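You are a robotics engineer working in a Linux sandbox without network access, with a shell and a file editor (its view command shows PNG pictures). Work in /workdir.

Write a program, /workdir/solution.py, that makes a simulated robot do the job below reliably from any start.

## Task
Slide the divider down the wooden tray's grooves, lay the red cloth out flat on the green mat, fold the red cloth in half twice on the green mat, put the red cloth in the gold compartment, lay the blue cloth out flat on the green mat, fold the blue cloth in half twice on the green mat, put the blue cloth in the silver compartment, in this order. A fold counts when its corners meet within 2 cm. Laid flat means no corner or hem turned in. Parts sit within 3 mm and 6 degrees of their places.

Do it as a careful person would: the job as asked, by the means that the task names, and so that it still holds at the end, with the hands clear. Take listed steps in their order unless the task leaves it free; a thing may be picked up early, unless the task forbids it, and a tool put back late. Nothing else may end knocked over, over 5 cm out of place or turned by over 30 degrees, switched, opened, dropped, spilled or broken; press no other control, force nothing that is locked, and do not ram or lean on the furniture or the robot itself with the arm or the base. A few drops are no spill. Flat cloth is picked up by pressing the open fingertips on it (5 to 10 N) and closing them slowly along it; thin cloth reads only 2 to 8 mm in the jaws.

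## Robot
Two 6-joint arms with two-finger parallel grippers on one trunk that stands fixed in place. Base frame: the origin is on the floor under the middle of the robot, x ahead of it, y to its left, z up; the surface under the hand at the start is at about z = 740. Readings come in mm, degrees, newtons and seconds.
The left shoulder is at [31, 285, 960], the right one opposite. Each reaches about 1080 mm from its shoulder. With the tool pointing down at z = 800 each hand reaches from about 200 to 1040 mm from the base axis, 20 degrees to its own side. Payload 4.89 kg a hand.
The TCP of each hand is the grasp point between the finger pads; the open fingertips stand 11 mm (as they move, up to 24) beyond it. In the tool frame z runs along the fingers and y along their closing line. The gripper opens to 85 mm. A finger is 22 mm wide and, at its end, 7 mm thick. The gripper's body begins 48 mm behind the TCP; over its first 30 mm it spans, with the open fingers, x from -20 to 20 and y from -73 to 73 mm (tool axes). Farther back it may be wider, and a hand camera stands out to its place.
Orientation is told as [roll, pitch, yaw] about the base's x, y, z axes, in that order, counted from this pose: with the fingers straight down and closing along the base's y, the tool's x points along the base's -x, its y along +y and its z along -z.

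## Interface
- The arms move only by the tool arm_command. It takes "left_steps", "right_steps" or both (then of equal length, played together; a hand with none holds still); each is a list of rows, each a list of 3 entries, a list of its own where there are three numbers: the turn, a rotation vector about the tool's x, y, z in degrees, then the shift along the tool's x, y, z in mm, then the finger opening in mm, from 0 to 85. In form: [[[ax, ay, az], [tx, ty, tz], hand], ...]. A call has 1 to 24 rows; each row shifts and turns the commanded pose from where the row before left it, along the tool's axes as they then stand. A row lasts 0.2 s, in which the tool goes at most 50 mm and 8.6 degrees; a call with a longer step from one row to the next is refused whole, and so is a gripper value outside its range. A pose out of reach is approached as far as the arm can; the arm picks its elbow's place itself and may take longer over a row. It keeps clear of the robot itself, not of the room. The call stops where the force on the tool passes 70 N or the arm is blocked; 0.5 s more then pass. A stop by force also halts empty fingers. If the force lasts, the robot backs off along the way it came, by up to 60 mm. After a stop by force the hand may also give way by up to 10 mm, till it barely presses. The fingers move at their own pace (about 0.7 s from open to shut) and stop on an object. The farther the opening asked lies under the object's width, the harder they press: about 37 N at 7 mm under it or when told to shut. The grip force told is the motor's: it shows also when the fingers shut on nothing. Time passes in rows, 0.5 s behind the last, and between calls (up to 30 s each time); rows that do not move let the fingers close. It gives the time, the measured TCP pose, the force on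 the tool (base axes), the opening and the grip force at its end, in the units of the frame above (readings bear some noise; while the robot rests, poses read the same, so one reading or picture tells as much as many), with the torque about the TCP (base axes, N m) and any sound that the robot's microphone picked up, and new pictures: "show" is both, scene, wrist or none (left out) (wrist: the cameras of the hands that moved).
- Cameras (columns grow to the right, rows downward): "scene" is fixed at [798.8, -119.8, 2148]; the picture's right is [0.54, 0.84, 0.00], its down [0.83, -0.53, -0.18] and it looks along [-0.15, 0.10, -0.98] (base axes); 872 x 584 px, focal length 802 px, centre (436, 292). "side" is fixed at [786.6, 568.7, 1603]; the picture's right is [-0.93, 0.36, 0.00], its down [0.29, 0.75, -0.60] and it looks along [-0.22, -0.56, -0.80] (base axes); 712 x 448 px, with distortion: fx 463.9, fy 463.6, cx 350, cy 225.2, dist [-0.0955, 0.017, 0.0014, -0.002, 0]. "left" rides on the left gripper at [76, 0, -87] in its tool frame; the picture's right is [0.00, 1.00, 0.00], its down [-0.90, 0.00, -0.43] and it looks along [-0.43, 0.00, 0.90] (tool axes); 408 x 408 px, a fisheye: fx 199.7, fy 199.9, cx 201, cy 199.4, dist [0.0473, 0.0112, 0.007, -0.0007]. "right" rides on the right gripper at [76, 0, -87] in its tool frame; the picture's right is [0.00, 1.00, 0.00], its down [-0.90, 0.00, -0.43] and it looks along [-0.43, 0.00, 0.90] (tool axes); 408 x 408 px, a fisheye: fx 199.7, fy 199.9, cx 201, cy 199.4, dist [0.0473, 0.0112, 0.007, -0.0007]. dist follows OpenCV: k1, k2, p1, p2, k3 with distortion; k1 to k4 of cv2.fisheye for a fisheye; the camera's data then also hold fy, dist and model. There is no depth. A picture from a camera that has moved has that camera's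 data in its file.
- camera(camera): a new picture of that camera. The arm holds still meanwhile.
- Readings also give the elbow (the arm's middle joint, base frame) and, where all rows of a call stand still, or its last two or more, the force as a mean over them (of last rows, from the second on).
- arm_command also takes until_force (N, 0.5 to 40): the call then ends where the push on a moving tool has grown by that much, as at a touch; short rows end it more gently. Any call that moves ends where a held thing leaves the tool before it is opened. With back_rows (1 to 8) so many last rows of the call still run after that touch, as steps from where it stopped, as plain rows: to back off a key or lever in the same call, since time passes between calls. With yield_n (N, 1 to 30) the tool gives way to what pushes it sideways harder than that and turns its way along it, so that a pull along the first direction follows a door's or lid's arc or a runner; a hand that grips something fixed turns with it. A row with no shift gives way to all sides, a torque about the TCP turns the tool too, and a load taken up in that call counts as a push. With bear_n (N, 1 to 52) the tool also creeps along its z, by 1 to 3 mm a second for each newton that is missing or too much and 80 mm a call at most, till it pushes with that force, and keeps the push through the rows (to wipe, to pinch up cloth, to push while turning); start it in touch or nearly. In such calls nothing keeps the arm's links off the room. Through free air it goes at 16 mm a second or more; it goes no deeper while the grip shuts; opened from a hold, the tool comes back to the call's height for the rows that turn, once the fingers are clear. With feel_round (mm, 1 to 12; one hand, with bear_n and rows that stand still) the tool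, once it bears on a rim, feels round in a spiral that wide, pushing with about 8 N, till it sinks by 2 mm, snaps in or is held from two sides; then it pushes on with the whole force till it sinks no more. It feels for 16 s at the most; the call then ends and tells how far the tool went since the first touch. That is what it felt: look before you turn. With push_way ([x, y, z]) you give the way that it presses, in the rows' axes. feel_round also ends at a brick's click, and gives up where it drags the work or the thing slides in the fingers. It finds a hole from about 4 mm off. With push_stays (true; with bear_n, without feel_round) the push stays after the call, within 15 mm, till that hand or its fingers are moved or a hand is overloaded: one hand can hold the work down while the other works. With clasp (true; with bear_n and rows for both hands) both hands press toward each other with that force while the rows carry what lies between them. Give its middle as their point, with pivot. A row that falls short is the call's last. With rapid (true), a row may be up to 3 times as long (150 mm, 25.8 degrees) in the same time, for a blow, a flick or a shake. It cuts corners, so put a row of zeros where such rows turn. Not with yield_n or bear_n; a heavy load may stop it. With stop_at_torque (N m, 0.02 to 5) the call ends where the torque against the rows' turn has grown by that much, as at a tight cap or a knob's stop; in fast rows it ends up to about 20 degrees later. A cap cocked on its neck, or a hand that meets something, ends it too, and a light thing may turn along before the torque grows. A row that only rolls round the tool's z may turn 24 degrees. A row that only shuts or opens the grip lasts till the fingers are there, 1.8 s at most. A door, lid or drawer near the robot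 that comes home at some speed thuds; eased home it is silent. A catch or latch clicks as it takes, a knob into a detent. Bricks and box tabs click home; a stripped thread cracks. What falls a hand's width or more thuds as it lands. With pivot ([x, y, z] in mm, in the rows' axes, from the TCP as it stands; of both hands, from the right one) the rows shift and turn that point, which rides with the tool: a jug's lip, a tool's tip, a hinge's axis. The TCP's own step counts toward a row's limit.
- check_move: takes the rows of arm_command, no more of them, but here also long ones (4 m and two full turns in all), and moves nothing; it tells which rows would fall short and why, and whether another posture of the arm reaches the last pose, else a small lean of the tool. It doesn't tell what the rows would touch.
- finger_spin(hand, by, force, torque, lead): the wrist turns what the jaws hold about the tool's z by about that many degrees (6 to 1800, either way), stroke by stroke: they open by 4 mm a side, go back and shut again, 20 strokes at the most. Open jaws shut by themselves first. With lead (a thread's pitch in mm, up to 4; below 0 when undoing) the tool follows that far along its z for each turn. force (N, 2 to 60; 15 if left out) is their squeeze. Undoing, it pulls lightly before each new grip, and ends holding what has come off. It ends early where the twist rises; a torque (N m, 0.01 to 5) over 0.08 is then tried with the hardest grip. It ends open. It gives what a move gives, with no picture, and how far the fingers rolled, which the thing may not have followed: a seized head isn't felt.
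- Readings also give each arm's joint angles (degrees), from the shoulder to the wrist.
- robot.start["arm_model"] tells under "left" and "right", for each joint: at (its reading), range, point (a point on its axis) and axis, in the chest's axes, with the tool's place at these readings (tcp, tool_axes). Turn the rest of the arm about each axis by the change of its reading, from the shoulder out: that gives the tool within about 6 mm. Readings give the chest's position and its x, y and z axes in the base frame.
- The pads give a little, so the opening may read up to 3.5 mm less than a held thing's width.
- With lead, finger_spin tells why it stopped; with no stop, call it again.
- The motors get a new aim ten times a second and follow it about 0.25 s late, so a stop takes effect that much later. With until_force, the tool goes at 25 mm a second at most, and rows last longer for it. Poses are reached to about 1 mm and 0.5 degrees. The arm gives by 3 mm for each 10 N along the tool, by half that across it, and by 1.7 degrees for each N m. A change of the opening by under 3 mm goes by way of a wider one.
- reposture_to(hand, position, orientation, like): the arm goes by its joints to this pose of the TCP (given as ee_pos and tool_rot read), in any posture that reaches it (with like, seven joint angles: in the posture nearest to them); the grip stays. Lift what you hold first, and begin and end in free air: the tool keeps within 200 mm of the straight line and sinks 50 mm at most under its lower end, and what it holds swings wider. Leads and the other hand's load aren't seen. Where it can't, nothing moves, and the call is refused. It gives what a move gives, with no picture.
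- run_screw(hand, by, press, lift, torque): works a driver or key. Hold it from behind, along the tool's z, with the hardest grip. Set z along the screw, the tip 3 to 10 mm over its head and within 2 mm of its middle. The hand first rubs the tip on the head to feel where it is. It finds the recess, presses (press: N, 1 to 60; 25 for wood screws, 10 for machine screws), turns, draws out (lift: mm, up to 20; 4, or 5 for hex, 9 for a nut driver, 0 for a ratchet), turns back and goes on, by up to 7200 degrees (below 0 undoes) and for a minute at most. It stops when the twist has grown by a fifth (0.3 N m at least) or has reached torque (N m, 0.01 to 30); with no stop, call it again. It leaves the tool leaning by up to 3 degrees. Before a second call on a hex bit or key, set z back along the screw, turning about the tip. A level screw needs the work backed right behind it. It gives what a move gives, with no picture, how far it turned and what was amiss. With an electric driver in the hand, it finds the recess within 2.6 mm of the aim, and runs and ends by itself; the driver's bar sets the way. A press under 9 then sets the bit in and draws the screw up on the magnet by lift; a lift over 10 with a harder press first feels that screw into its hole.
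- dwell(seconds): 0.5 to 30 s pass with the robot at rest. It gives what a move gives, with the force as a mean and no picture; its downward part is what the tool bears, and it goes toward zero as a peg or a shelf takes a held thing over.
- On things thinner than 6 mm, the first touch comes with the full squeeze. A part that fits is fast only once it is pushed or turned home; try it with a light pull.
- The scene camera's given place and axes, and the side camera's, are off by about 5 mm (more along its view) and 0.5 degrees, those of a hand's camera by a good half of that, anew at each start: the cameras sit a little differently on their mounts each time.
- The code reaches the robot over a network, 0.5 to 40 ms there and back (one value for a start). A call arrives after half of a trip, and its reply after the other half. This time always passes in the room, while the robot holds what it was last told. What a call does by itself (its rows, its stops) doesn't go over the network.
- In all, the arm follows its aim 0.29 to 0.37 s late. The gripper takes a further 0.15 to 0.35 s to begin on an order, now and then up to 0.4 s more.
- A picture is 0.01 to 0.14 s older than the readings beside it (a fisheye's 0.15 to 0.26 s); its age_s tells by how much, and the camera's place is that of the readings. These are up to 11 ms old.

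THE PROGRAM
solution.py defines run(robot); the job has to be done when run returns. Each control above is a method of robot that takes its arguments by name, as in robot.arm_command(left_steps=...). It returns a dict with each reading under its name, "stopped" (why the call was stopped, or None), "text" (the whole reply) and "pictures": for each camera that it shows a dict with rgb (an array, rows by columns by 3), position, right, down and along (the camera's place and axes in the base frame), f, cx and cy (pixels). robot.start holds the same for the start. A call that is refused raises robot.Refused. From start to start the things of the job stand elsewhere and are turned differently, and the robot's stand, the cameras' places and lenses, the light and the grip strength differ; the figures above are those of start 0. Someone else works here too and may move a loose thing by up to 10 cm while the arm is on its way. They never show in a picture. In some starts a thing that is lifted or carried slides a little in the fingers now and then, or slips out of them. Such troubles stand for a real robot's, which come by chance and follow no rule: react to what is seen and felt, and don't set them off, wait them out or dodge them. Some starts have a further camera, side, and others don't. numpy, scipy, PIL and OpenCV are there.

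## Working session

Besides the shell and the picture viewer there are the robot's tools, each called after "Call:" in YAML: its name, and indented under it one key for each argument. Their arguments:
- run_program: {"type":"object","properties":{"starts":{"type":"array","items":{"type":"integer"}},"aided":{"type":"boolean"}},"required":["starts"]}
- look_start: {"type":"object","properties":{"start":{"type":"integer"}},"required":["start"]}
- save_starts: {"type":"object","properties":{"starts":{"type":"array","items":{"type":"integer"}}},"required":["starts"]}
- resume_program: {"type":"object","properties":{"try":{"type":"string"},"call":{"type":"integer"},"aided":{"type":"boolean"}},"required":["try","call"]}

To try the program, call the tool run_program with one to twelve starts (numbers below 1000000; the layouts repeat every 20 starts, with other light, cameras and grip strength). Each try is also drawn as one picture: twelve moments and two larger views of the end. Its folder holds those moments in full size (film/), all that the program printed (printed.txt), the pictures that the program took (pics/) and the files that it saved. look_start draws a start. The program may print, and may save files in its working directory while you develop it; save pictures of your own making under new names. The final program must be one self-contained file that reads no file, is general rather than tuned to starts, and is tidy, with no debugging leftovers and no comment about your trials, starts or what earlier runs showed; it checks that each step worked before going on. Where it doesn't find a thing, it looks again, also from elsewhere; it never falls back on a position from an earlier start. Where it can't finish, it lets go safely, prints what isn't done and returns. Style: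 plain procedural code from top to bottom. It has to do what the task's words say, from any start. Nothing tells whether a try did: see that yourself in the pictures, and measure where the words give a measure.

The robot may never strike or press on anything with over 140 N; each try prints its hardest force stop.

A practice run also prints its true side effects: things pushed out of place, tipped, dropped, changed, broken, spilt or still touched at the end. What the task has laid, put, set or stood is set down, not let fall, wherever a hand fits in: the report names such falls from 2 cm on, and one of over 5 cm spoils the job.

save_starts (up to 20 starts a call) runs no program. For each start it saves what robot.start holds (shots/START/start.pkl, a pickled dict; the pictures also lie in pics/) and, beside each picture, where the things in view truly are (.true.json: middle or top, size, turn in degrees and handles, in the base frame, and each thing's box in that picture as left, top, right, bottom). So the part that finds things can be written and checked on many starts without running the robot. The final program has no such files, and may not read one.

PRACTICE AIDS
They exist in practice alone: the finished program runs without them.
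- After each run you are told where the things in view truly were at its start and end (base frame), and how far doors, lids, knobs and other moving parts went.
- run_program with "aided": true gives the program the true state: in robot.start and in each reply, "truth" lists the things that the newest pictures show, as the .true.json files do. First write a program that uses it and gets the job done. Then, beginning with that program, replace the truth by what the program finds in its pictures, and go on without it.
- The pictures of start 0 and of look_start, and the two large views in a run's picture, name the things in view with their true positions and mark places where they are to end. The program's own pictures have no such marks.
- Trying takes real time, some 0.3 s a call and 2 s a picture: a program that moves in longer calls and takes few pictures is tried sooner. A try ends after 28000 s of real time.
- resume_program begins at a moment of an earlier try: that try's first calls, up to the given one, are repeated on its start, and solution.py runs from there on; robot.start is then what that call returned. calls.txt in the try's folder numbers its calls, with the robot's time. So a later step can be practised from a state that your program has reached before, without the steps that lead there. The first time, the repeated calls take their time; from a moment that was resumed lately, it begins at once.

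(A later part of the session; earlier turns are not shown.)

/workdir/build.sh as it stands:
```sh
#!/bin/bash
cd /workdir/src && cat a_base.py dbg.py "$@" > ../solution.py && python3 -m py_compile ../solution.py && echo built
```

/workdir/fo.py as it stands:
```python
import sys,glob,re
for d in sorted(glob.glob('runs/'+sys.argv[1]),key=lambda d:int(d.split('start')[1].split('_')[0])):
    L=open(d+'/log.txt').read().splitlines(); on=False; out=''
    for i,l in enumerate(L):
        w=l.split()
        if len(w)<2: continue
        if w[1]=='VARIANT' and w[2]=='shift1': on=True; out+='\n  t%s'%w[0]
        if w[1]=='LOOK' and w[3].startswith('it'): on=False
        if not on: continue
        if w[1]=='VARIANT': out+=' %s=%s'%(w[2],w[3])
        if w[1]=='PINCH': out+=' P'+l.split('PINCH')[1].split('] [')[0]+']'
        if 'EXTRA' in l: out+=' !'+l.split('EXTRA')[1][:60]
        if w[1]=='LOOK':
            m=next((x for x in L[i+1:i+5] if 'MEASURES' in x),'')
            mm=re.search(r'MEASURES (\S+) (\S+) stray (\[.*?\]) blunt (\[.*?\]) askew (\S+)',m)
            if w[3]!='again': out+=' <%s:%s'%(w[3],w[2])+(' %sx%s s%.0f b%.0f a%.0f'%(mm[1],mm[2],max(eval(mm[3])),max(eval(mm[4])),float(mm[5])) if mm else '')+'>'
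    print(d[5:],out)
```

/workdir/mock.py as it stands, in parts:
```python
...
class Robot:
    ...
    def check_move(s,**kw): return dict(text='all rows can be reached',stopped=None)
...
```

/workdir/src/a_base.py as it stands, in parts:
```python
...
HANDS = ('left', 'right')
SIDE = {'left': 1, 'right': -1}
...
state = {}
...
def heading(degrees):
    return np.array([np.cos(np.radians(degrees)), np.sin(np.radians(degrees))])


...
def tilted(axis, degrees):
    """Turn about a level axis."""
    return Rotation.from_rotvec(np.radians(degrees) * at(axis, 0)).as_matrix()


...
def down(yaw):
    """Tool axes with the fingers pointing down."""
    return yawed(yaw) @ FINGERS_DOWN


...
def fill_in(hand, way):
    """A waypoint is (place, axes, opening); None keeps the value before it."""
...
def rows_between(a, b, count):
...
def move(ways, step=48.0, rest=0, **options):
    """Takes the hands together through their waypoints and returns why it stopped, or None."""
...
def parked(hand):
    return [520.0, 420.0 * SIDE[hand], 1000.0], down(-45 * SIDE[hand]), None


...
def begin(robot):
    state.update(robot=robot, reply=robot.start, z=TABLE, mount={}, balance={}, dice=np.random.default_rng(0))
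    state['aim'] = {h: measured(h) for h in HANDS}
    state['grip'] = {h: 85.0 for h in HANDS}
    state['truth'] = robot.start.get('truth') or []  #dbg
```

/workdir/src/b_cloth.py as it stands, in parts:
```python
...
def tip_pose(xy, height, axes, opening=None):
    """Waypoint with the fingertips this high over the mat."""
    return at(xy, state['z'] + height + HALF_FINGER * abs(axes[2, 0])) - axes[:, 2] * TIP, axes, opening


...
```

View /workdir/pics/a.png

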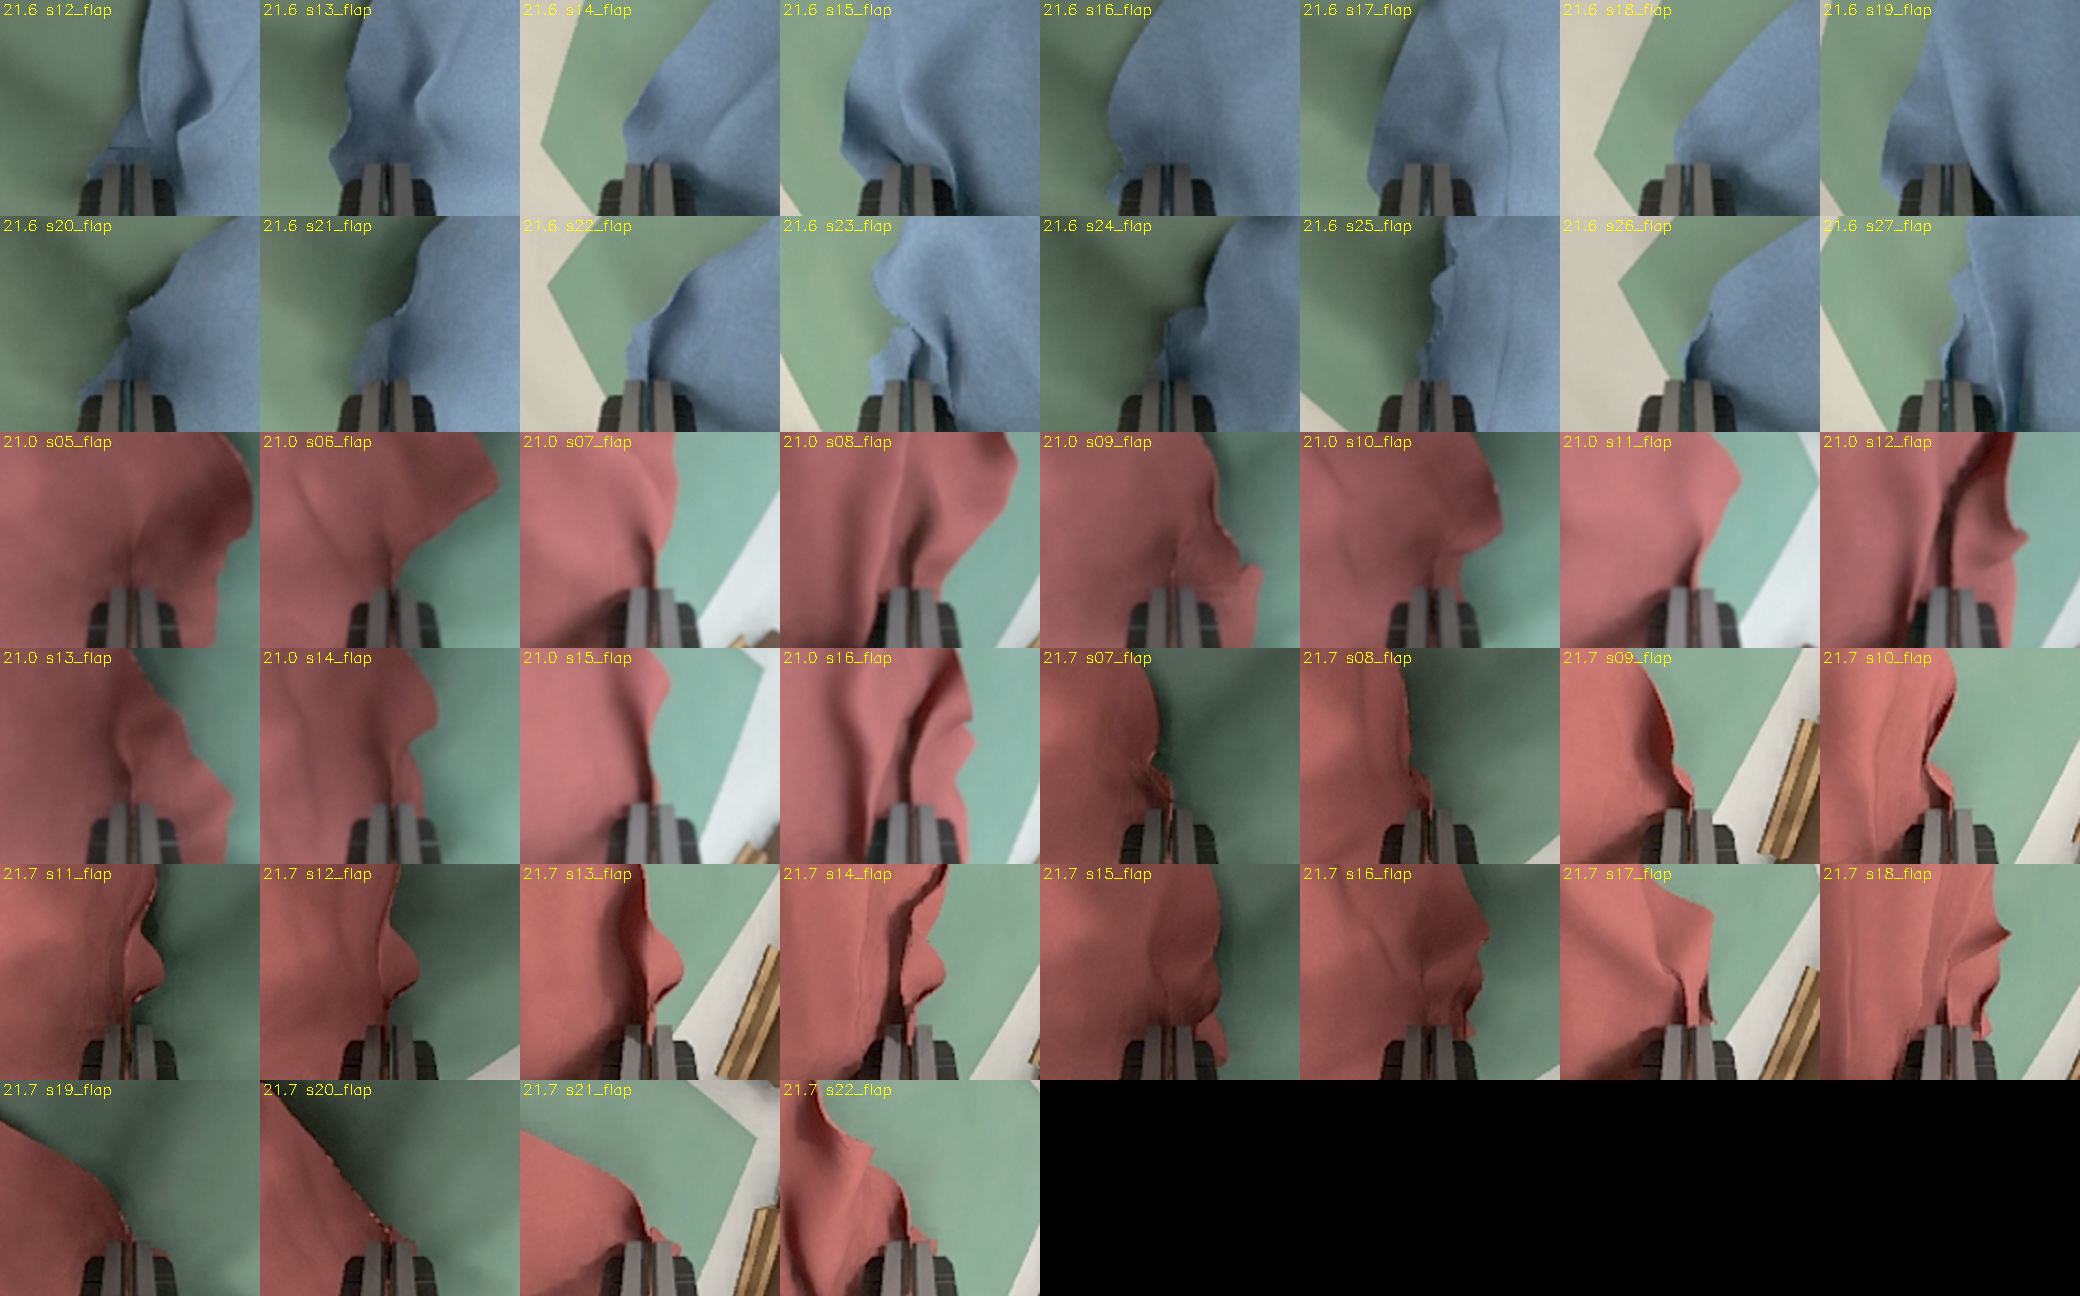

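```bash
cd /workdir; python3 tr.py 250 7 020_start5:16-22 020_start4:27-33 020_start7:27-33 020_start10:26-32 021_start9:16-22 021_start3:5-11
```

```text
(no output)
```

View /workdir/pics/a.png

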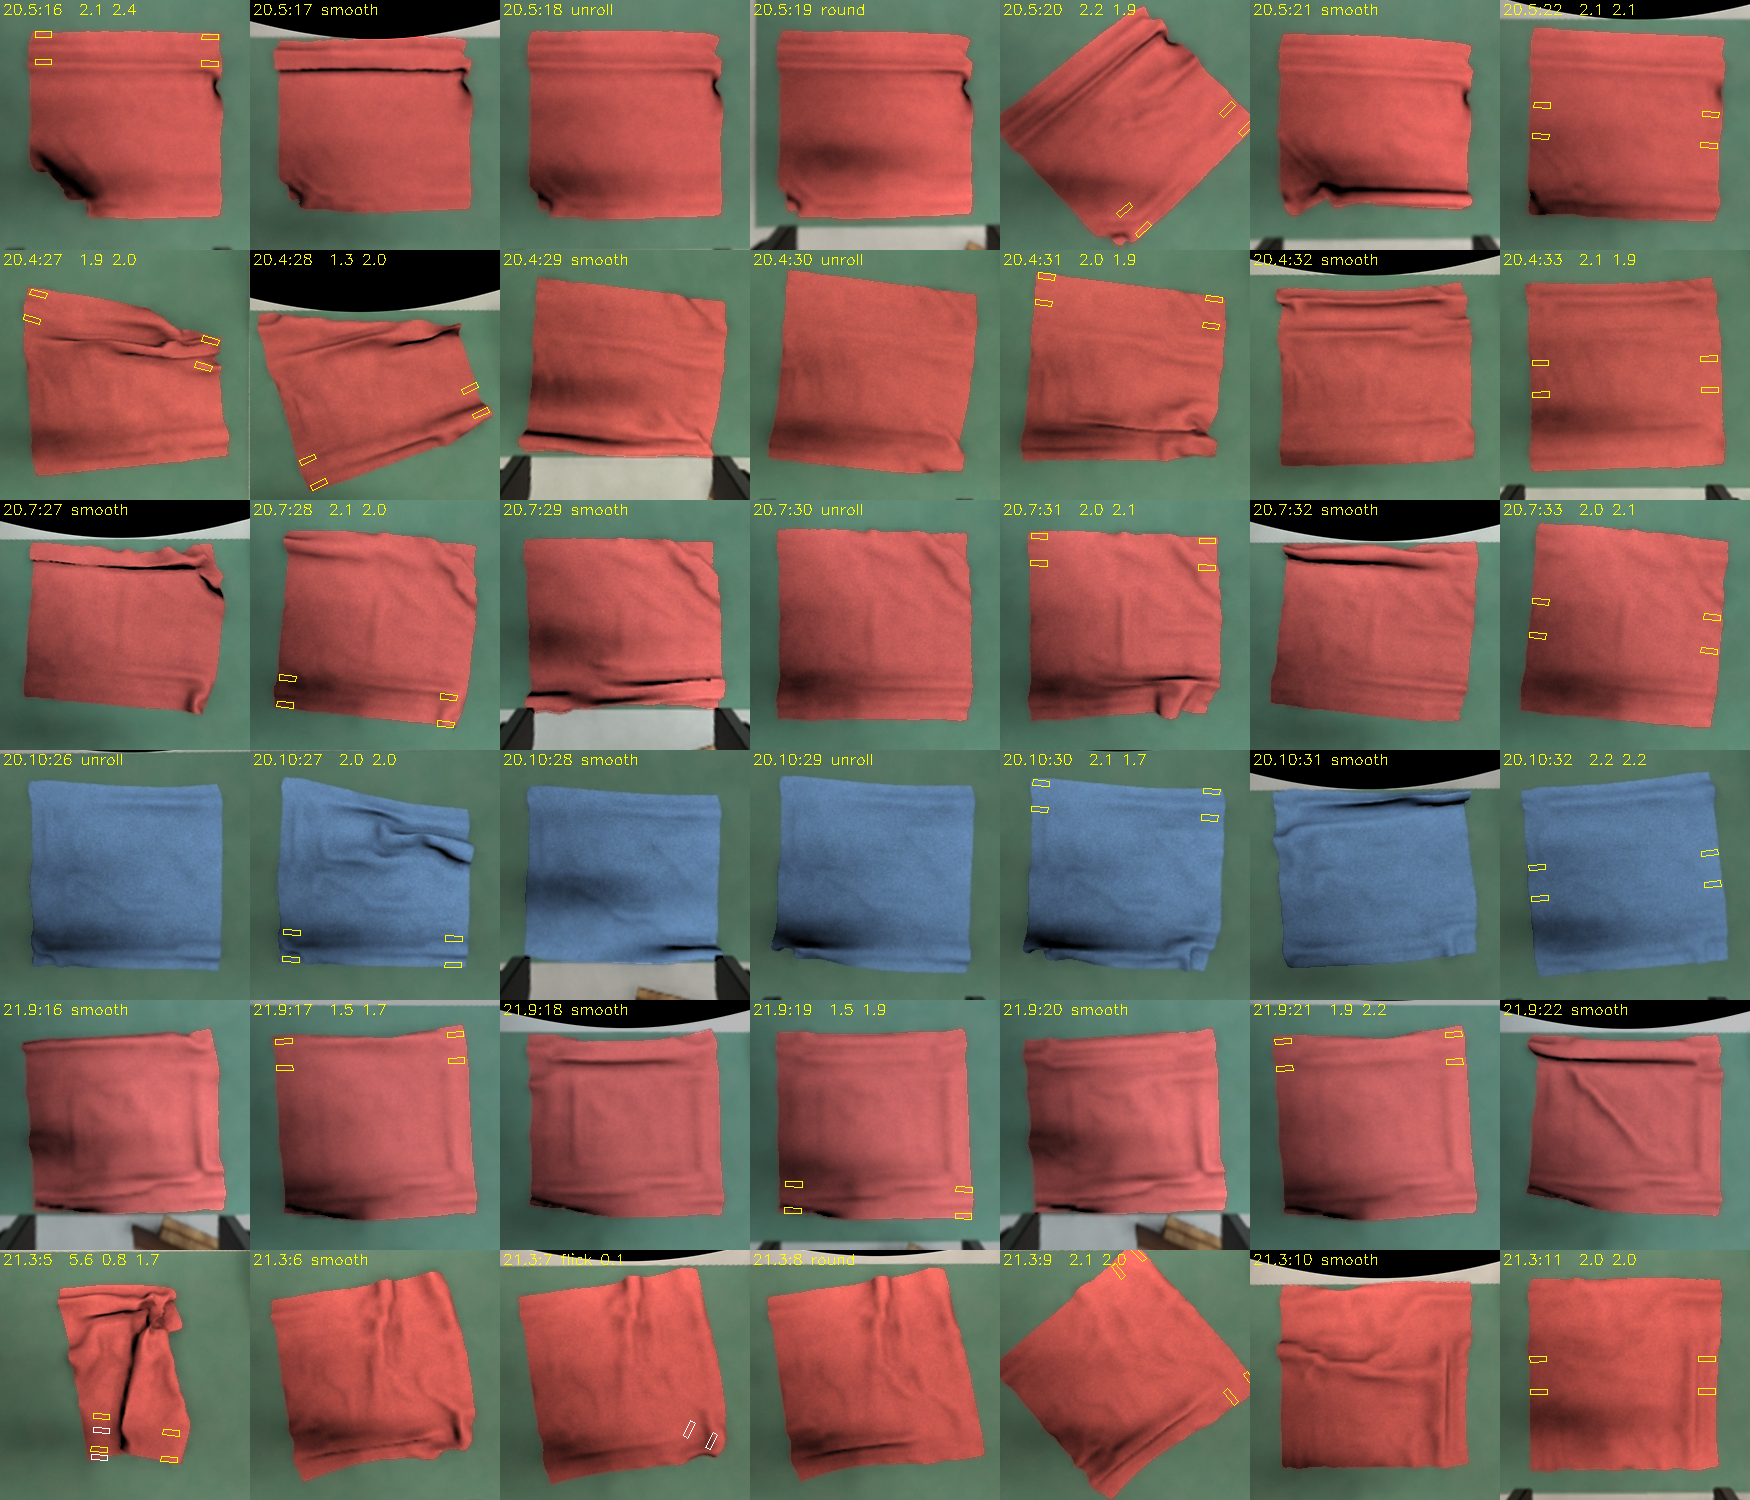

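```bash
cd /workdir; for r in 016 019 020; do python3 fo.py "${r}_*" | cut -c1-330; done | head -60; grep -n "def fold_once" -A12 src/b_cloth_019.py src/b_cloth_020.py | cut -c1-170;  grep -n "def fold_again" -A16 src/b_cloth_019.py | cut -c1-170
```

```text
016_start0 
  t205.3 shift1=8 last=12 P [1.7, 1.8] <once:10 126.4x257.4 s6 b9 a6> opening2=42 lean=30 inset=3 last=5.5 P [2.5, 2.4] <after:11 125.7x135.1 s8 b10 a6> opening3=28 tilt3=3 last=12 P [2.5, 2.5] path=plumb <stowed:13 120.6x121.1 s6 b8 a2>
016_start1 
016_start2 
016_start3 
  t163.0 shift1=5 last=5.5 P [8.4, 1.8] <once:8 128.3x255.2 s4 b6 a6> opening2=42 lean=30 inset=3 last=5.5 P [2.0, 2.2] <after:9 128.6x136.4 s5 b7 a1> opening3=34 tilt3=3 last=12 P [1.8, 2.3] path=plumb <stowed:11 120.6x138.6 s10 b12 a9>
016_start4 
  t253.5 shift1=5 last=12 P [1.9, 2.0] <once:12 128.5x257.0 s7 b8 a1> opening2=42 lean=30 inset=0 last=12 P [2.5, 2.2] <after:13 129.4x130.5 s8 b8 a0> opening3=28 tilt3=3 last=5.5 P [3.2, 6.6] path=rim <stowed:15 125.4x127.8 s8 b9 a0>
016_start5 
016_start6 
  t156.3 shift1=8 last=5.5 P [6.6, 1.6] <once:8 126.5x260.4 s8 b10 a4> opening2=42 lean=30 inset=0 last=12 P [3.1, 2.1] <after:9 128.1x130.6 s6 b7 a4> opening3=34 tilt3=3 last=5.5 P [2.8, 2.8] path=rim <stowed:11 125.2x125.5 s4 b5 a1>
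  t409.3 shift1=5 last=12 P [1.5, 1.5] <once:21 127.1x255.7 s2 b3 a1> opening2=42 lean=20 inset=3 last=12 P [8.8, 1.7] <after:22 144.6x154.4 s19 b34 a61>
016_start7 
  t165.0 shift1=8 last=5.5 P [1.9, 2.1] <once:8 136.1x254.4 s3 b2 a5> opening2=34 lean=30 inset=3 last=12 P [1.7, 2.3] <after:9 127.5x140.4 s3 b6 a1> opening3=34 tilt3=3 last=5.5 P [2.5, 2.8] path=rim <stowed:11 123.0x134.2 s7 b8 a0>
016_start8 
  t157.5 shift1=5 last=12 P [2.2, 1.8] <once:7 125.0x256.1 s3 b5 a1> opening2=42 lean=20 inset=0 last=12 P [6.3, 2.5] <after:8 125.0x133.5 s6 b7 a3> opening3=34 tilt3=3 last=12 P [2.8, 2.5] path=rim <stowed:10 122.3x124.1 s5 b6 a3>
  t400.4 shift1=8 last=5.5 P [2.1, 2.0] <once:18 137.1x258.0 s5 b7 a1> opening2=42 lean=20 inset=3 last=5.5 P [2.1, 2.1] <after:19 131.6x143.7 s6 b8 a7> opening3=34 tilt3=3 last=12 P [2.3, 2.8] path=plumb ! right hand out of reach, approached as far as the arm can:  ! right hand out of reach, approached as far as the arm can:  !
016_start9 
  t155.3 shift1=5 last=12 P [8.9, 1.7] <once:7 125.3x258.2 s5 b8 a1> opening2=34 lean=30 inset=3 last=5.5 P [1.6, 2.6] <after:8 133.9x142.5 s17 b18 a11>
016_start10 
016_start11 
019_start0 
  t312.1 shift1=0 P [1.8, 2.3] <once:13 125.6x253.2 s2 b5 a6> opening2=42 inset=-2 P [1.8, 1.2] <after:14 146.9x152.5 s21 b34 a87> P [1.9]
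  t503.4 shift1=2 P [2.0, 1.8] <once:22 124.0x256.3 s3 b4 a2> opening2=42 inset=0 P [5.2, 2.4] <after:23 123.6x133.4 s2 b3 a4> opening3=28 P [1.9, 2.5] path=plumb <stowed:25>
019_start1 
  t170.9 shift1=0 P [2.0, 2.1] <once:7 124.6x257.2 s2 b4 a1> opening2=36 inset=0 P [1.7, 2.9] <after:8 131.6x141.8 s14 b15 a18> opening3=28 P [2.1, 3.0] path=plumb <stowed:10>
019_start2 
  t478.8 shift1=2 P [2.0, 1.9] <once:18 124.6x254.6 s2 b3 a2> opening2=42 inset=-2 P [10.1, 2.3] <after:19 131.9x138.4 s18 b12 a17> P [1.5]
019_start3 
  t392.1 shift1=0 P [1.8, 1.7] <once:16 125.1x257.6 s2 b5 a2> opening2=42 inset=-2 P [2.2, 1.9] <after:17 127.0x132.3 s6 b7 a0> opening3=34 P [8.6, 2.3] path=plumb <stowed:19>
019_start4 
  t501.8 shift1=2 P [2.0, 1.8] <once:20 123.0x255.2 s2 b4 a1> opening2=42 inset=-2 P [1.1, 2.5] ! stopped in row 10 (left hand): the held thing left the tool <after:21 121.1x132.9 s10 b12 a10> opening3=34 P [2.3, 2.7] path=plumb <stowed:23>
019_start5 
019_start6 
  t360.8 shift1=0 P [1.5, 1.7] <once:10 123.8x254.1 s4 b5 a1> opening2=42 inset=-2 P [1.7, 2.1] <after:11 124.7x141.5 s12 b13 a8> opening3=28 P [1.7, 2.7] path=plumb <stowed:13>
019_start7 
019_start8 
  t242.7 shift1=2 P [1.9, 2.0] <once:10 124.2x254.3 s2 b4 a4> opening2=42 inset=0 P [1.4, 1.6] <after:11 132.9x143.1 s21 b24 a43> P [0.2]
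019_start9 
  t243.5 shift1=2 P [2.1, 2.0] <once:10 124.6x254.4 s2 b5 a3> opening2=36 inset=0 P [2.9, 2.5] <after:11 126.4x129.6 s2 b5 a7> opening3=34 P [2.7, 2.4] path=rim <stowed:13>
019_start10 
  t230.3 shift1=0 P [2.2, 1.9] <once:10 124.6x255.1 s3 b5 a0> opening2=42 inset=-2 P [6.9, 1.9] <after:11 124.2x135.5 s12 b11 a16> opening3=34 P [8.1, 1.9] path=plumb <stowed:13>
019_start11 
  t526.4 shift1=0 P [1.9, 2.0] <once:12 126.5x253.7 s3 b6 a2> opening2=42 inset=-2 P [1.7, 2.4] <after:13 126.0x127.8 s12 b12 a20> opening3=34 P [2.0, 7.3] ! stopped in row 4 (right hand): the held thing left the tool path=rim <stowed:15>
020_start0 
020_start1 
020_start2 
  t350.3 shift1=1 P [2.0, 2.1] <once:12 124.6x257.4 s2 b6 a5> slide=12 <bared:13 125.8x256.7 s3 b5 a7> opening2=36 inset=3 P [1.9, 2.6] <after:14 131.4x141.5 s13 b14 a17> P [0.9]
  t660.9 shift1=1 P [2.1, 2.0] <once:25 123.5x258.5 s5 b8 a8> slide=12 <bared:26 125.5x256.9 s8 b11 a7> opening2=36 inset=1 P [1.4, 2.3] <after:27 133.8x138.1 s12 b14 a17> P [2.1]
020_start3 
  t305.9 shift1=1 P [1.6, 1.3] <once:11 124.6x256.1 s2 b4 a1> slide=8 <bared:12 124.5x255.1 s2 b3 a0> opening2=42 inset=3 P [2.9, 2.4] <after:13 125.6x133.0 s3 b6 a2> opening3=28 P [7.5, 2.2] path=rim <stowed:15 121.9x130.2 s10 b14 a35>
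  t543.7 shift1=1 P [1.8, 2.1] <once:22 126.2x256.0 s3 b6 a2> slide=12 <bared:23 127.6x255.5 s2 b4 a1> opening2=42 inset=3 P [2.3, 1.5] <after:24 128.7x134.0 s9 b10 a8> opening3=28 P [2.8, 1.8] path=rim <stowed:26 123.4x125.1 s4 b8 a2>
020_start4 
  t757.2 shift1=1 P [2.1, 1.9] <once:34 123.9x256.1 s2 b4 a1> slide=8 <bared:35 124.3x254.1 s2 b4 a2> opening2=42 inset=3 P [2.2, 1.6] <after:36 152.2x168.5 s24 b39 a94> P [2.2]
020_start5 
  t559.3 shift1=1 P [2.1, 2.1] <once:23 121.9x256.5 s3 b6 a1> slide=8 <bared:24 122.3x255.1 s2 b6 a1> opening2=42 inset=3 P [2.7, 0.4] <after:25 121.5x246.5 s2 b7 a1> opening2=36 inset=3 P [1.6, 1.5] <after:26 148.1x160.2 s16 b41 a100> P [2.0]
020_start6 
  t195.8 shift1=1 P [1.5, 1.4] <once:8 125.0x255.2 s2 b3 a1> slide=8 <bared:9 125.7x253.2 s2 b3 a1> opening2=42 inset=3 P [1.9, 1.9] <after:10 130.7x133.5 s9 b13 a3> P [0.8]
020_start7 
  t235.7 shift1=1 P [1.9, 1.6] <once:9 123.6x258.1 s5 b7 a2> slide=8 <bared:10 124.6x256.6 s4 b8 a4> opening2=36 inset=1 P [1.7, 2.2] <after:11 132.7x140.5 s13 b10 a12> P [1.8]
src/b_cloth_019.py:471:def fold_once(outline):
src/b_cloth_019.py-472-    opening = variant('opening1', 40, 40, 34)
src/b_cloth_019.py-473-    a, b = cross_line(outline, heading(90))
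src/b_cloth_019.py-474-    along = unit(a - b)
src/b_cloth_019.py-475-    aside = -across(along) * variant('shift1', 0, 2)
src/b_cloth_019.py-476-    spots, _ = side_by_side(a - along * 14 + aside, b + along * 14 + aside)
src/b_cloth_019.py-477-    if not pinch(spots, opening):
src/b_cloth_019.py-478-        return iron_out(HANDS, opening)
src/b_cloth_019.py-479-    fold(spots, opening, 45)
src/b_cloth_019.py-480-
src/b_cloth_019.py-481-
src/b_cloth_019.py-482-def fold_again(outline):
src/b_cloth_019.py-483-    """Halves the strip. The left hand leans, so that its fingertips bear on the margin of the lower layer."""
--
src/b_cloth_020.py:492:def fold_once(outline):
src/b_cloth_020.py-493-    opening = variant('opening1', 34, 38)
src/b_cloth_020.py-494-    a, b = cross_line(outline, heading(90))
src/b_cloth_020.py-495-    along = unit(a - b)
src/b_cloth_020.py-496-    aside = -across(along) * variant('shift1', 1)
src/b_cloth_020.py-497-    spots, _ = side_by_side(a - along * 14 + aside, b + along * 14 + aside)
src/b_cloth_020.py-498-    if not pinch(spots, opening):
src/b_cloth_020.py-499-        return iron_out(HANDS, opening)
src/b_cloth_020.py-500-    fold(spots, opening, 45)
src/b_cloth_020.py-501-
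src/b_cloth_020.py-502-
src/b_cloth_020.py-503-def bare_margin(outline):
src/b_cloth_020.py-504-    """Draws the middle of the strip's top layer towards the crease, which bares a margin of the lower layer."""
482:def fold_again(outline):
483-    """Halves the strip. The left hand leans, so that its fingertips bear on the margin of the lower layer."""
484-    opening = variant('opening2', 42, 42, 36)
485-    a, b = cross_line(outline, heading(45))
486-    along = unit(a - b)
487-    middle = (a + b) / 2
488-    a, b = (np.mean([edge_ahead(outline, middle + across(along) * side * opening / 2, way) for side in (-1, 1)], 0)
489-            for way in (along, -along))
490-    lean = 30
491-    inset = variant('inset', 0, -2)
492-    spots, _ = side_by_side(a - along * (inset + HALF_FINGER * np.cos(np.radians(lean))), b + along * 13, (lean, 6))
493-    log('EDGE', a, along)  #dbg
494-    if not pinch(spots, opening):
495-        return iron_out(HANDS, opening)
496-    fold(spots, opening, 0)
497-
498-
```

```bash
cd /workdir; python3 tr.py 225 8 021_start5:3-7 021_start10:3-7 021_start11:3-10 021_start1:3-8 021_start8:10-17 020_start1:6-13 020_start2:3-10 020_start5:4-11 | head
```

```text
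(no output)
```

View /workdir/pics/a.png

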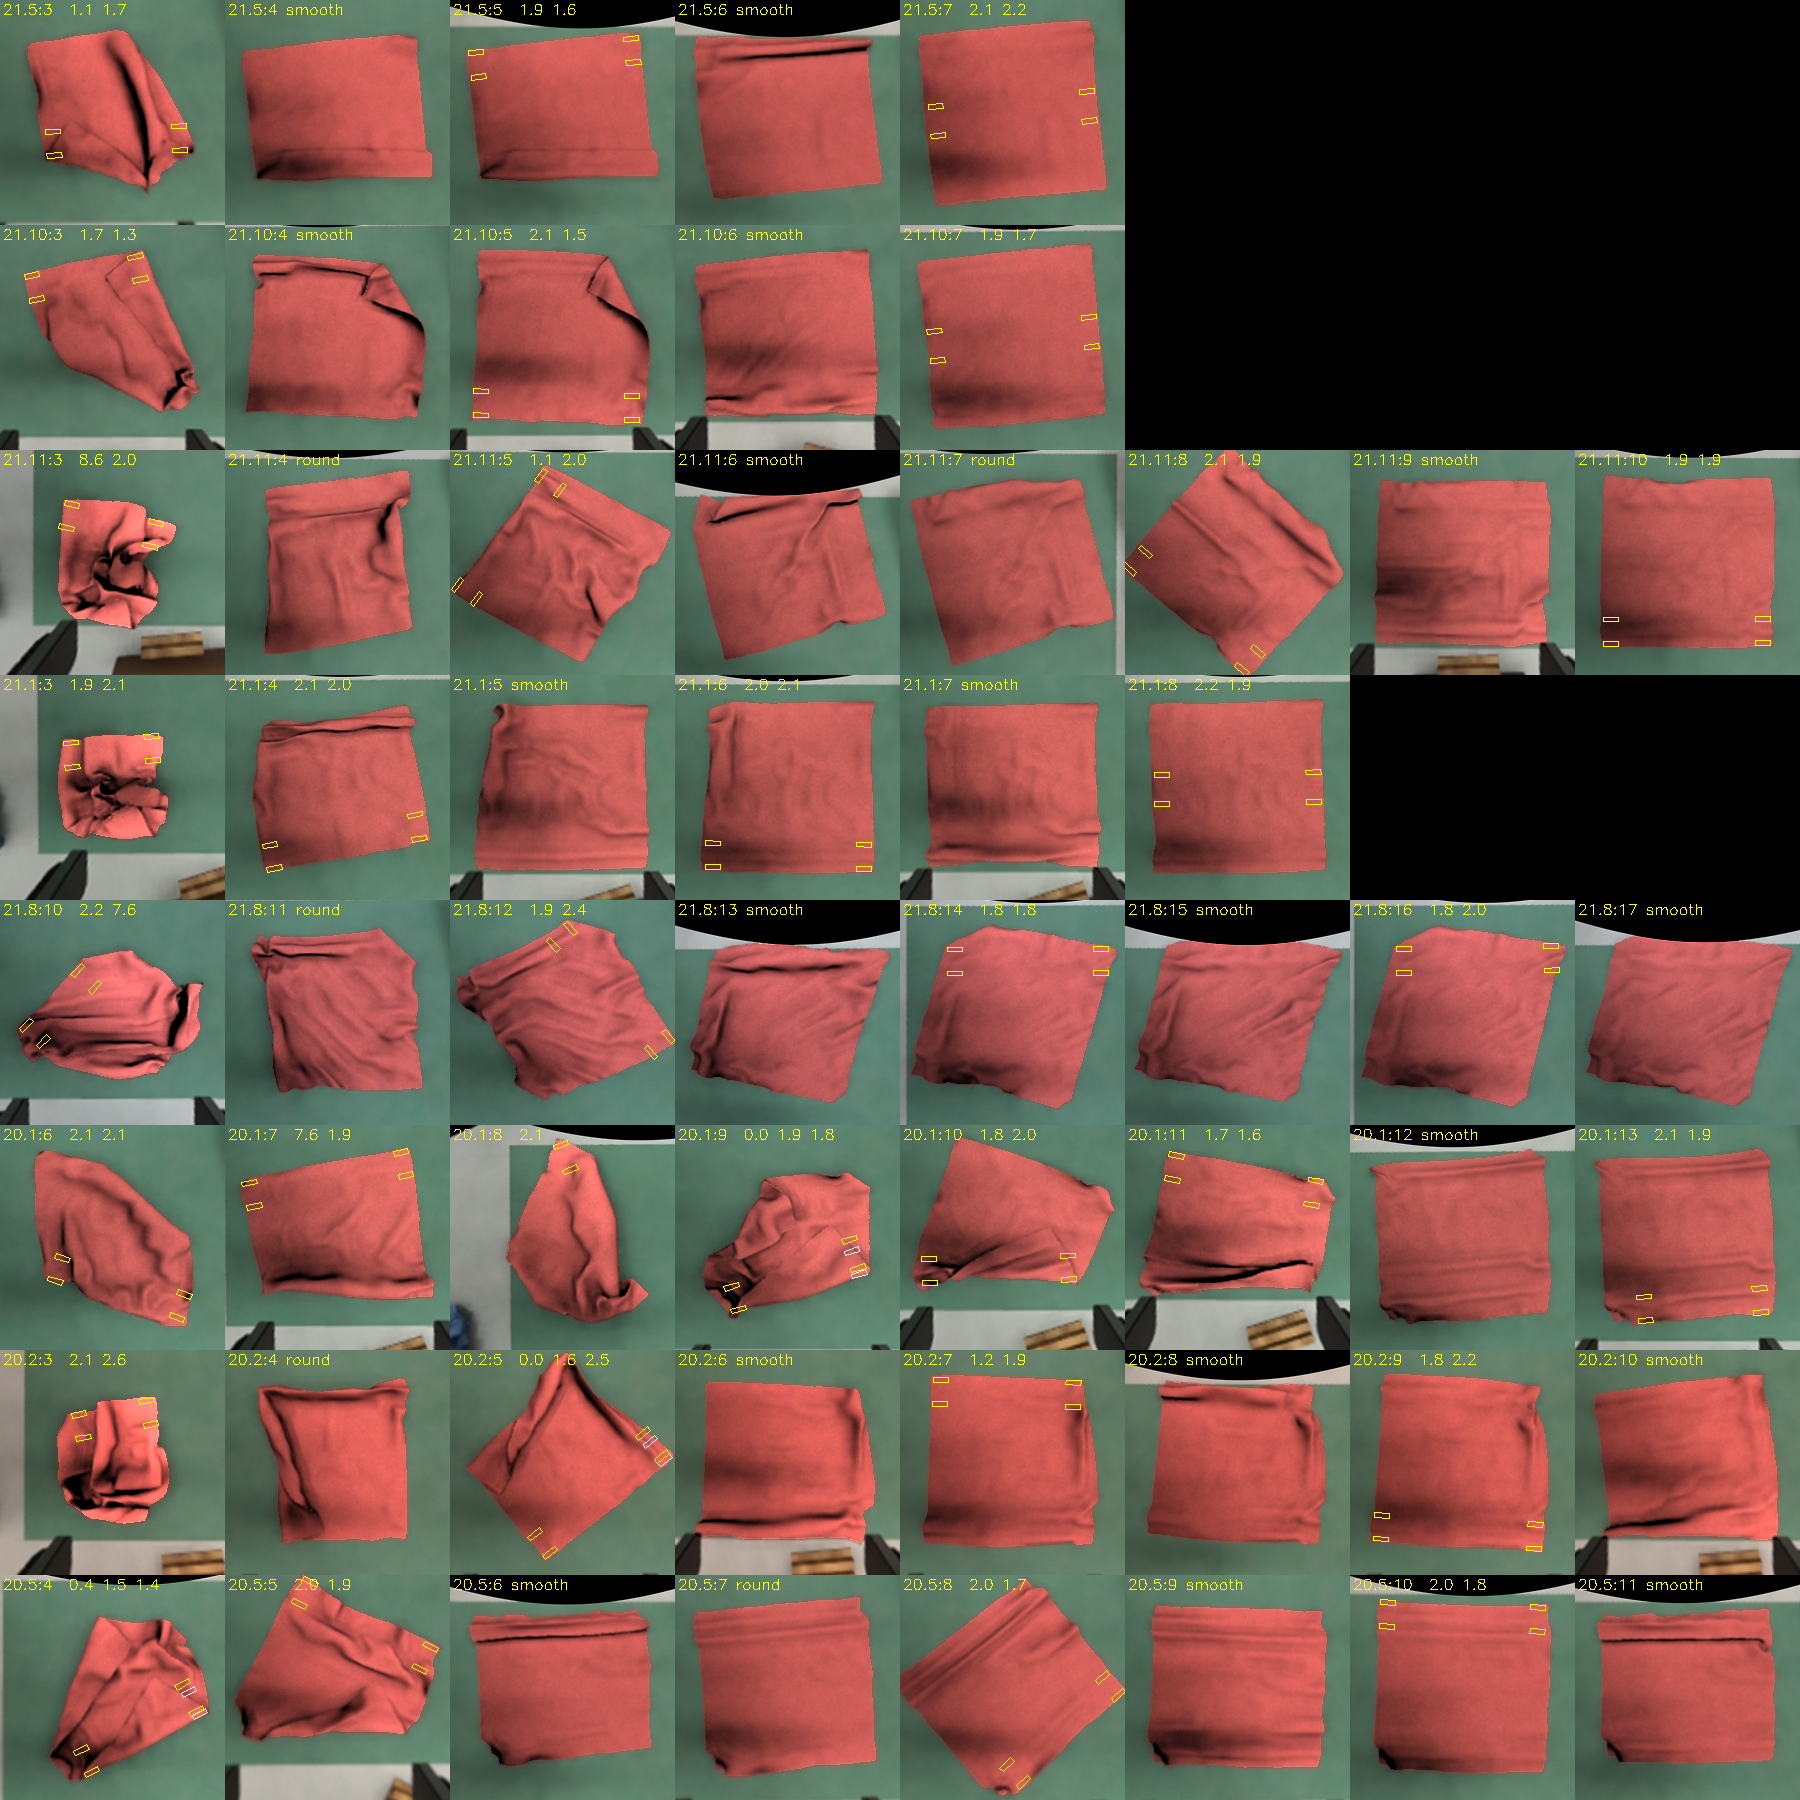

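```bash
cd /workdir; grep -h "EXTRA" runs/*/log.txt | sed 's/.*EXTRA//' | sed 's/[0-9.]\+/N/g' | cut -c1-230 | sort | uniq -c | sort -rn | head -14; cat src/e_t.py; cat > src/e_t.py <<'EOF'


def run(robot):
    begin(robot)
    state['mat'] = np.array([614.0, 15.0])
    state['z'] = 741.0
    move({h: [parked(h)] for h in HANDS})
    for far in HANDS:
      for y in (-100, 15, 130):
        for dy in (0, 40):
          for lean in (0, 15):
            for yaws in ((-90, 90), (-45, 45), (0, 0)):
                rows = {}
                for h, yaw in zip(HANDS, yaws):
                    xy = np.array([614 + (115 if h == far else -115), y + SIDE[h] * dy / 2])
                    axes = tilted(heading(180), lean * SIDE[h]) @ down(yaw)
                    full = fill_in(h, [tip_pose(xy - axes[:2, 2] * 60, 110, axes, 4), tip_pose(xy, 2, axes, 4)])
                    rows[h + '_steps'] = rows_between(full[0], full[1], 4) + rows_between(full[1], full[2], 2)
                r = robot.check_move(**rows)
                print(far, y, dy, lean, yaws, r['text'][:150].replace('\n', ' '))
EOF
./build.sh c_tray.py b_cloth.py e_t.py
```

```text
    608  stopped in row N (left hand): the force on the tool changed by as much as was asked; the commanded pose now lies on the row's line, as far along as the tool got
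     60  left hand out of reach, approached as far as the arm can: row N (row N: joint N at its end (N is at the shoulder); short by N mm and N degrees)
     50  stopped in row N (right hand): the force on the tool changed by as much as was asked; the commanded pose now lies on the row's line, as far along as the tool got
     44  stopped in row N (left hand): the held thing left the tool; the commanded pose is now the measured one
     41  stopped in row N (right hand): the held thing left the tool; the commanded pose is now the measured one
     14  right hand out of reach, approached as far as the arm can: row N (row N: joint N at its end (N is at the shoulder); short by N mm and N degrees)
      2  left hand out of reach, approached as far as the arm can: row N (row N: the arm would meet the other arm; short by N mm and N degrees)


def run(robot):
    begin(robot)
    state.update(mat=np.array([614,15.]),z=741.,tray=(np.array([614,330.]),heading(0)))
    global opening_of
    opening_of=lambda h: 46 if h=='right' or state['grip'][h]>30 else 5
    for way in (unit([0.2,1,0.4]),unit([-0.2,1,-0.4]),unit([1,0.1,0])):
        print(grip_width('left',np.array([657,264,777.]),way), np.round(axes_of('left')[:,2],2), axes_of('left')[:,2]@way); lay_divider('left')
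    print(grip_width('right',np.array([600,0,746.]),unit([1,0.1,0])))
    print(hand_over()); stand_divider()
built
```

Call:
run_program:
  starts: [0]
  aided: true

```text
start 0: the program ran to its end; ended at 3 s after 73 calls; force stops 0; side effects: none; picture: runs/022_start0/film.png
truly, at the start (base frame, mm): dark divider middle [853.0, 51.0, 767.0], turned -119.0 degrees; red cloth middle [553.0, -291.0, 758.0]; green mat top [614.0, 15.0, 741.0], turned -90.0 degrees; gold compartment top [527.0, 330.0, 745.0], turned -90.0 degrees; blue cloth middle [728.0, -291.0, 757.0]; silver compartment top [701.0, 330.0, 745.0], turned -90.0 degrees; wooden cloth tray middle [614.0, 330.0, 760.0], turned -90.0 degrees; scrap tray middle [649.0, -510.0, 751.0], turned -90.0 degrees; knurled filter nut middle [639.0, -660.0, 847.0], turned -90.0 degrees; filter cover middle [639.0, -660.0, 802.0], turned -90.0 degrees; clogged cartridge middle [534.0, -560.0, 763.0], turned -90.0 degrees; purple case middle [589.0, 495.0, 753.0], turned -97.0 degrees; white case middle [679.0, 490.0, 753.0], turned -85.0 degrees; filter leaflet middle [948.0, -660.0, 873.0], turned -90.0 degrees; slotted block middle [853.0, 51.0, 747.0], turned -119.0 degrees
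truly, at the end (base frame, mm): dark divider middle [853.0, 51.0, 767.0], turned -119.0 degrees; red cloth middle [553.0, -291.0, 758.0]; green mat top [614.0, 15.0, 741.0], turned -90.0 degrees; gold compartment top [527.0, 330.0, 745.0], turned -90.0 degrees; blue cloth middle [728.0, -291.0, 757.0]; silver compartment top [701.0, 330.0, 745.0], turned -90.0 degrees; purple case middle [589.0, 495.0, 753.0], turned -97.0 degrees; clogged cartridge middle [534.0, -560.0, 763.0], turned -90.0 degrees; wooden cloth tray middle [614.0, 330.0, 760.0], turned -90.0 degrees; scrap tray middle [649.0, -510.0, 751.0], turned -90.0 degrees; white case middle [679.0, 490.0, 753.0], turned -85.0 degrees; mailer right front ear middle [506.0, 580.0, 741.0], turned to 0.0 degrees (shut 90.0, open 0.0); knurled filter nut middle [639.0, -660.0, 847.0], turned -90.0 degrees; mailer right side middle [582.0, 580.0, 741.0], turned to 0.0 degrees (shut 90.0, open 0.0); filter cover middle [639.0, -660.0, 802.0], turned -90.0 degrees; mailer right back ear middle [657.0, 580.0, 741.0], turned to 0.0 degrees (shut 90.0, open 0.0)
truly, parts that move: mailer right front ear turns from 90 (shut) to 0 (open) degrees: 0 at the start, 0 to 0 on the way, 0 at the end; mailer right side turns from 90 (shut) to 0 (open) degrees: 0 at the start, 0 to 0 on the way, 0 at the end; mailer right back ear turns from 90 (shut) to 0 (open) degrees: 0 at the start, 0 to 0 on the way, 0 at the end
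15 0 15 (0, 0) every row is in reach
left 15 40 0 (-90, 90) every row is in reach
left 15 40 0 (-45, 45) every row is in reach
left 15 40 0 (0, 0) every row is in reach
left 15 40 15 (-90, 90) every row is in reach
left 15 40 15 (-45, 45) every row is in reach
left 15 40 15 (0, 0) every row is in reach
left 130 0 0 (-90, 90) every row is in reach
left 130 0 0 (-45, 45) every row is in reach
left 130 0 0 (0, 0) every row is in reach
left 130 0 15 (-90, 90) every row is in reach
left 130 0 15 (-45, 45) every row is in reach
left 130 0 15 (0, 0) every row is in reach
left 130 40 0 (-90, 90) every row is in reach
left 130 40 0 (-45, 45) every row is in reach
left 130 40 0 (0, 0) every row is in reach
left 130 40 15 (-90, 90) every row is in reach
left 130 40 15 (-45, 45) every row is in reach
left 130 40 15 (0, 0) every row is in reach
right -100 0 0 (-90, 90) every row is in reach
right -100 0 0 (-45, 45) every row is in reach
right -100 0 0 (0, 0) every row is in reach
right -100 0 15 (-90, 90) every row is in reach
right -100 0 15 (-45, 45) every row is in reach
right -100 0 15 (0, 0) every row is in reach
right -100 40 0 (-90, 90) every row is in reach
right -100 40 0 (-45, 45) every row is in reach
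right -100 40 0 (0, 0) every row is in reach
right -100 40 15 (-90, 90) every row is in reach
right -100 40 15 (-45, 45) every row is in reach
right -100 40 15 (0, 0) every row is in reach
right 15 0 0 (-90, 90) every row is in reach
right 15 0 0 (-45, 45) every row is in reach
right 15 0 0 (0, 0) every row is in reach
right 15 0 15 (-90, 90) every row is in reach
right 15 0 15 (-45, 45) every row is in reach
right 15 0 15 (0, 0) every row is in reach
right 15 40 0 (-90, 90) every row is in reach
right 15 40 0 (-45, 45) every row is in reach
right 15 40 0 (0, 0) every row is in reach
right 15 40 15 (-90, 90) every row is in reach
right 15 40 15 (-45, 45) every row is in reach
right 15 40 15 (0, 0) every row is in reach
right 130 0 0 (-90, 90) every row is in reach
right 130 0 0 (-45, 45) every row is in reach
right 130 0 0 (0, 0) every row is in reach
right 130 0 15 (-90, 90) every row is in reach
right 130 0 15 (-45, 45) every row is in reach
right 130 0 15 (0, 0) every row is in reach
right 130 40 0 (-90, 90) every row is in reach
right 130 40 0 (-45, 45) every row is in reach
right 130 40 0 (0, 0) every row is in reach
right 130 40 15 (-90, 90) every row is in reach
right 130 40 15 (-45, 45) every row is in reach
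right 130 40 15 (0, 0) every row is in reach
```

```bash
cd /workdir; grep -vc "every row" runs/022_start0/printed.txt; grep -v "every row" runs/022_start0/printed.txt | head; grep -l "would meet the other" runs/*/log.txt; grep -h -B2 "would meet the other" runs/*/log.txt | cut -c1-260
```

```text
0
runs/010_start9/log.txt
  66.6 FLAWS width [220.2, 219.4] stray [9.9, 14.2, 1.6, 2.8] blunt [3.0, 6.5, 3.0, 3.0] askew 36.5
  66.6 HEM (array([474.45353711, 126.80999608]), array([698.99982743, 126.99989988]), array([ 8.45721946e-04, -9.99999642e-01]), True)
  70.8 move 17 real 4 | l e[-17, 34, 11] p[667.8, 138.7, 887.4] r[0, 0, -166] f[0, -1, 1] o28.5 g0 | r e[11, -5, 3] p[499.7, 99.8, 878.6] r[0, 0, 0] f[1, 0, 0] o28.1 g0 EXTRA left hand out of reach, approached as far as the arm can: row 16 (row 16: the arm wou
  71.7 move 4 real 1 | l e[-16, 32, 111] p[668.9, 137.1, 883.0] r[0, 0, -166] f[0, 0, 0] o28.5 g0 | r e[6, -3, 73] p[494.8, 102.0, 845.3] r[0, 0, 0] f[0, 0, 0] o28.1 g0 EXTRA left hand out of reach, approached as far as the arm can: row 1 (row 1: the arm would
```

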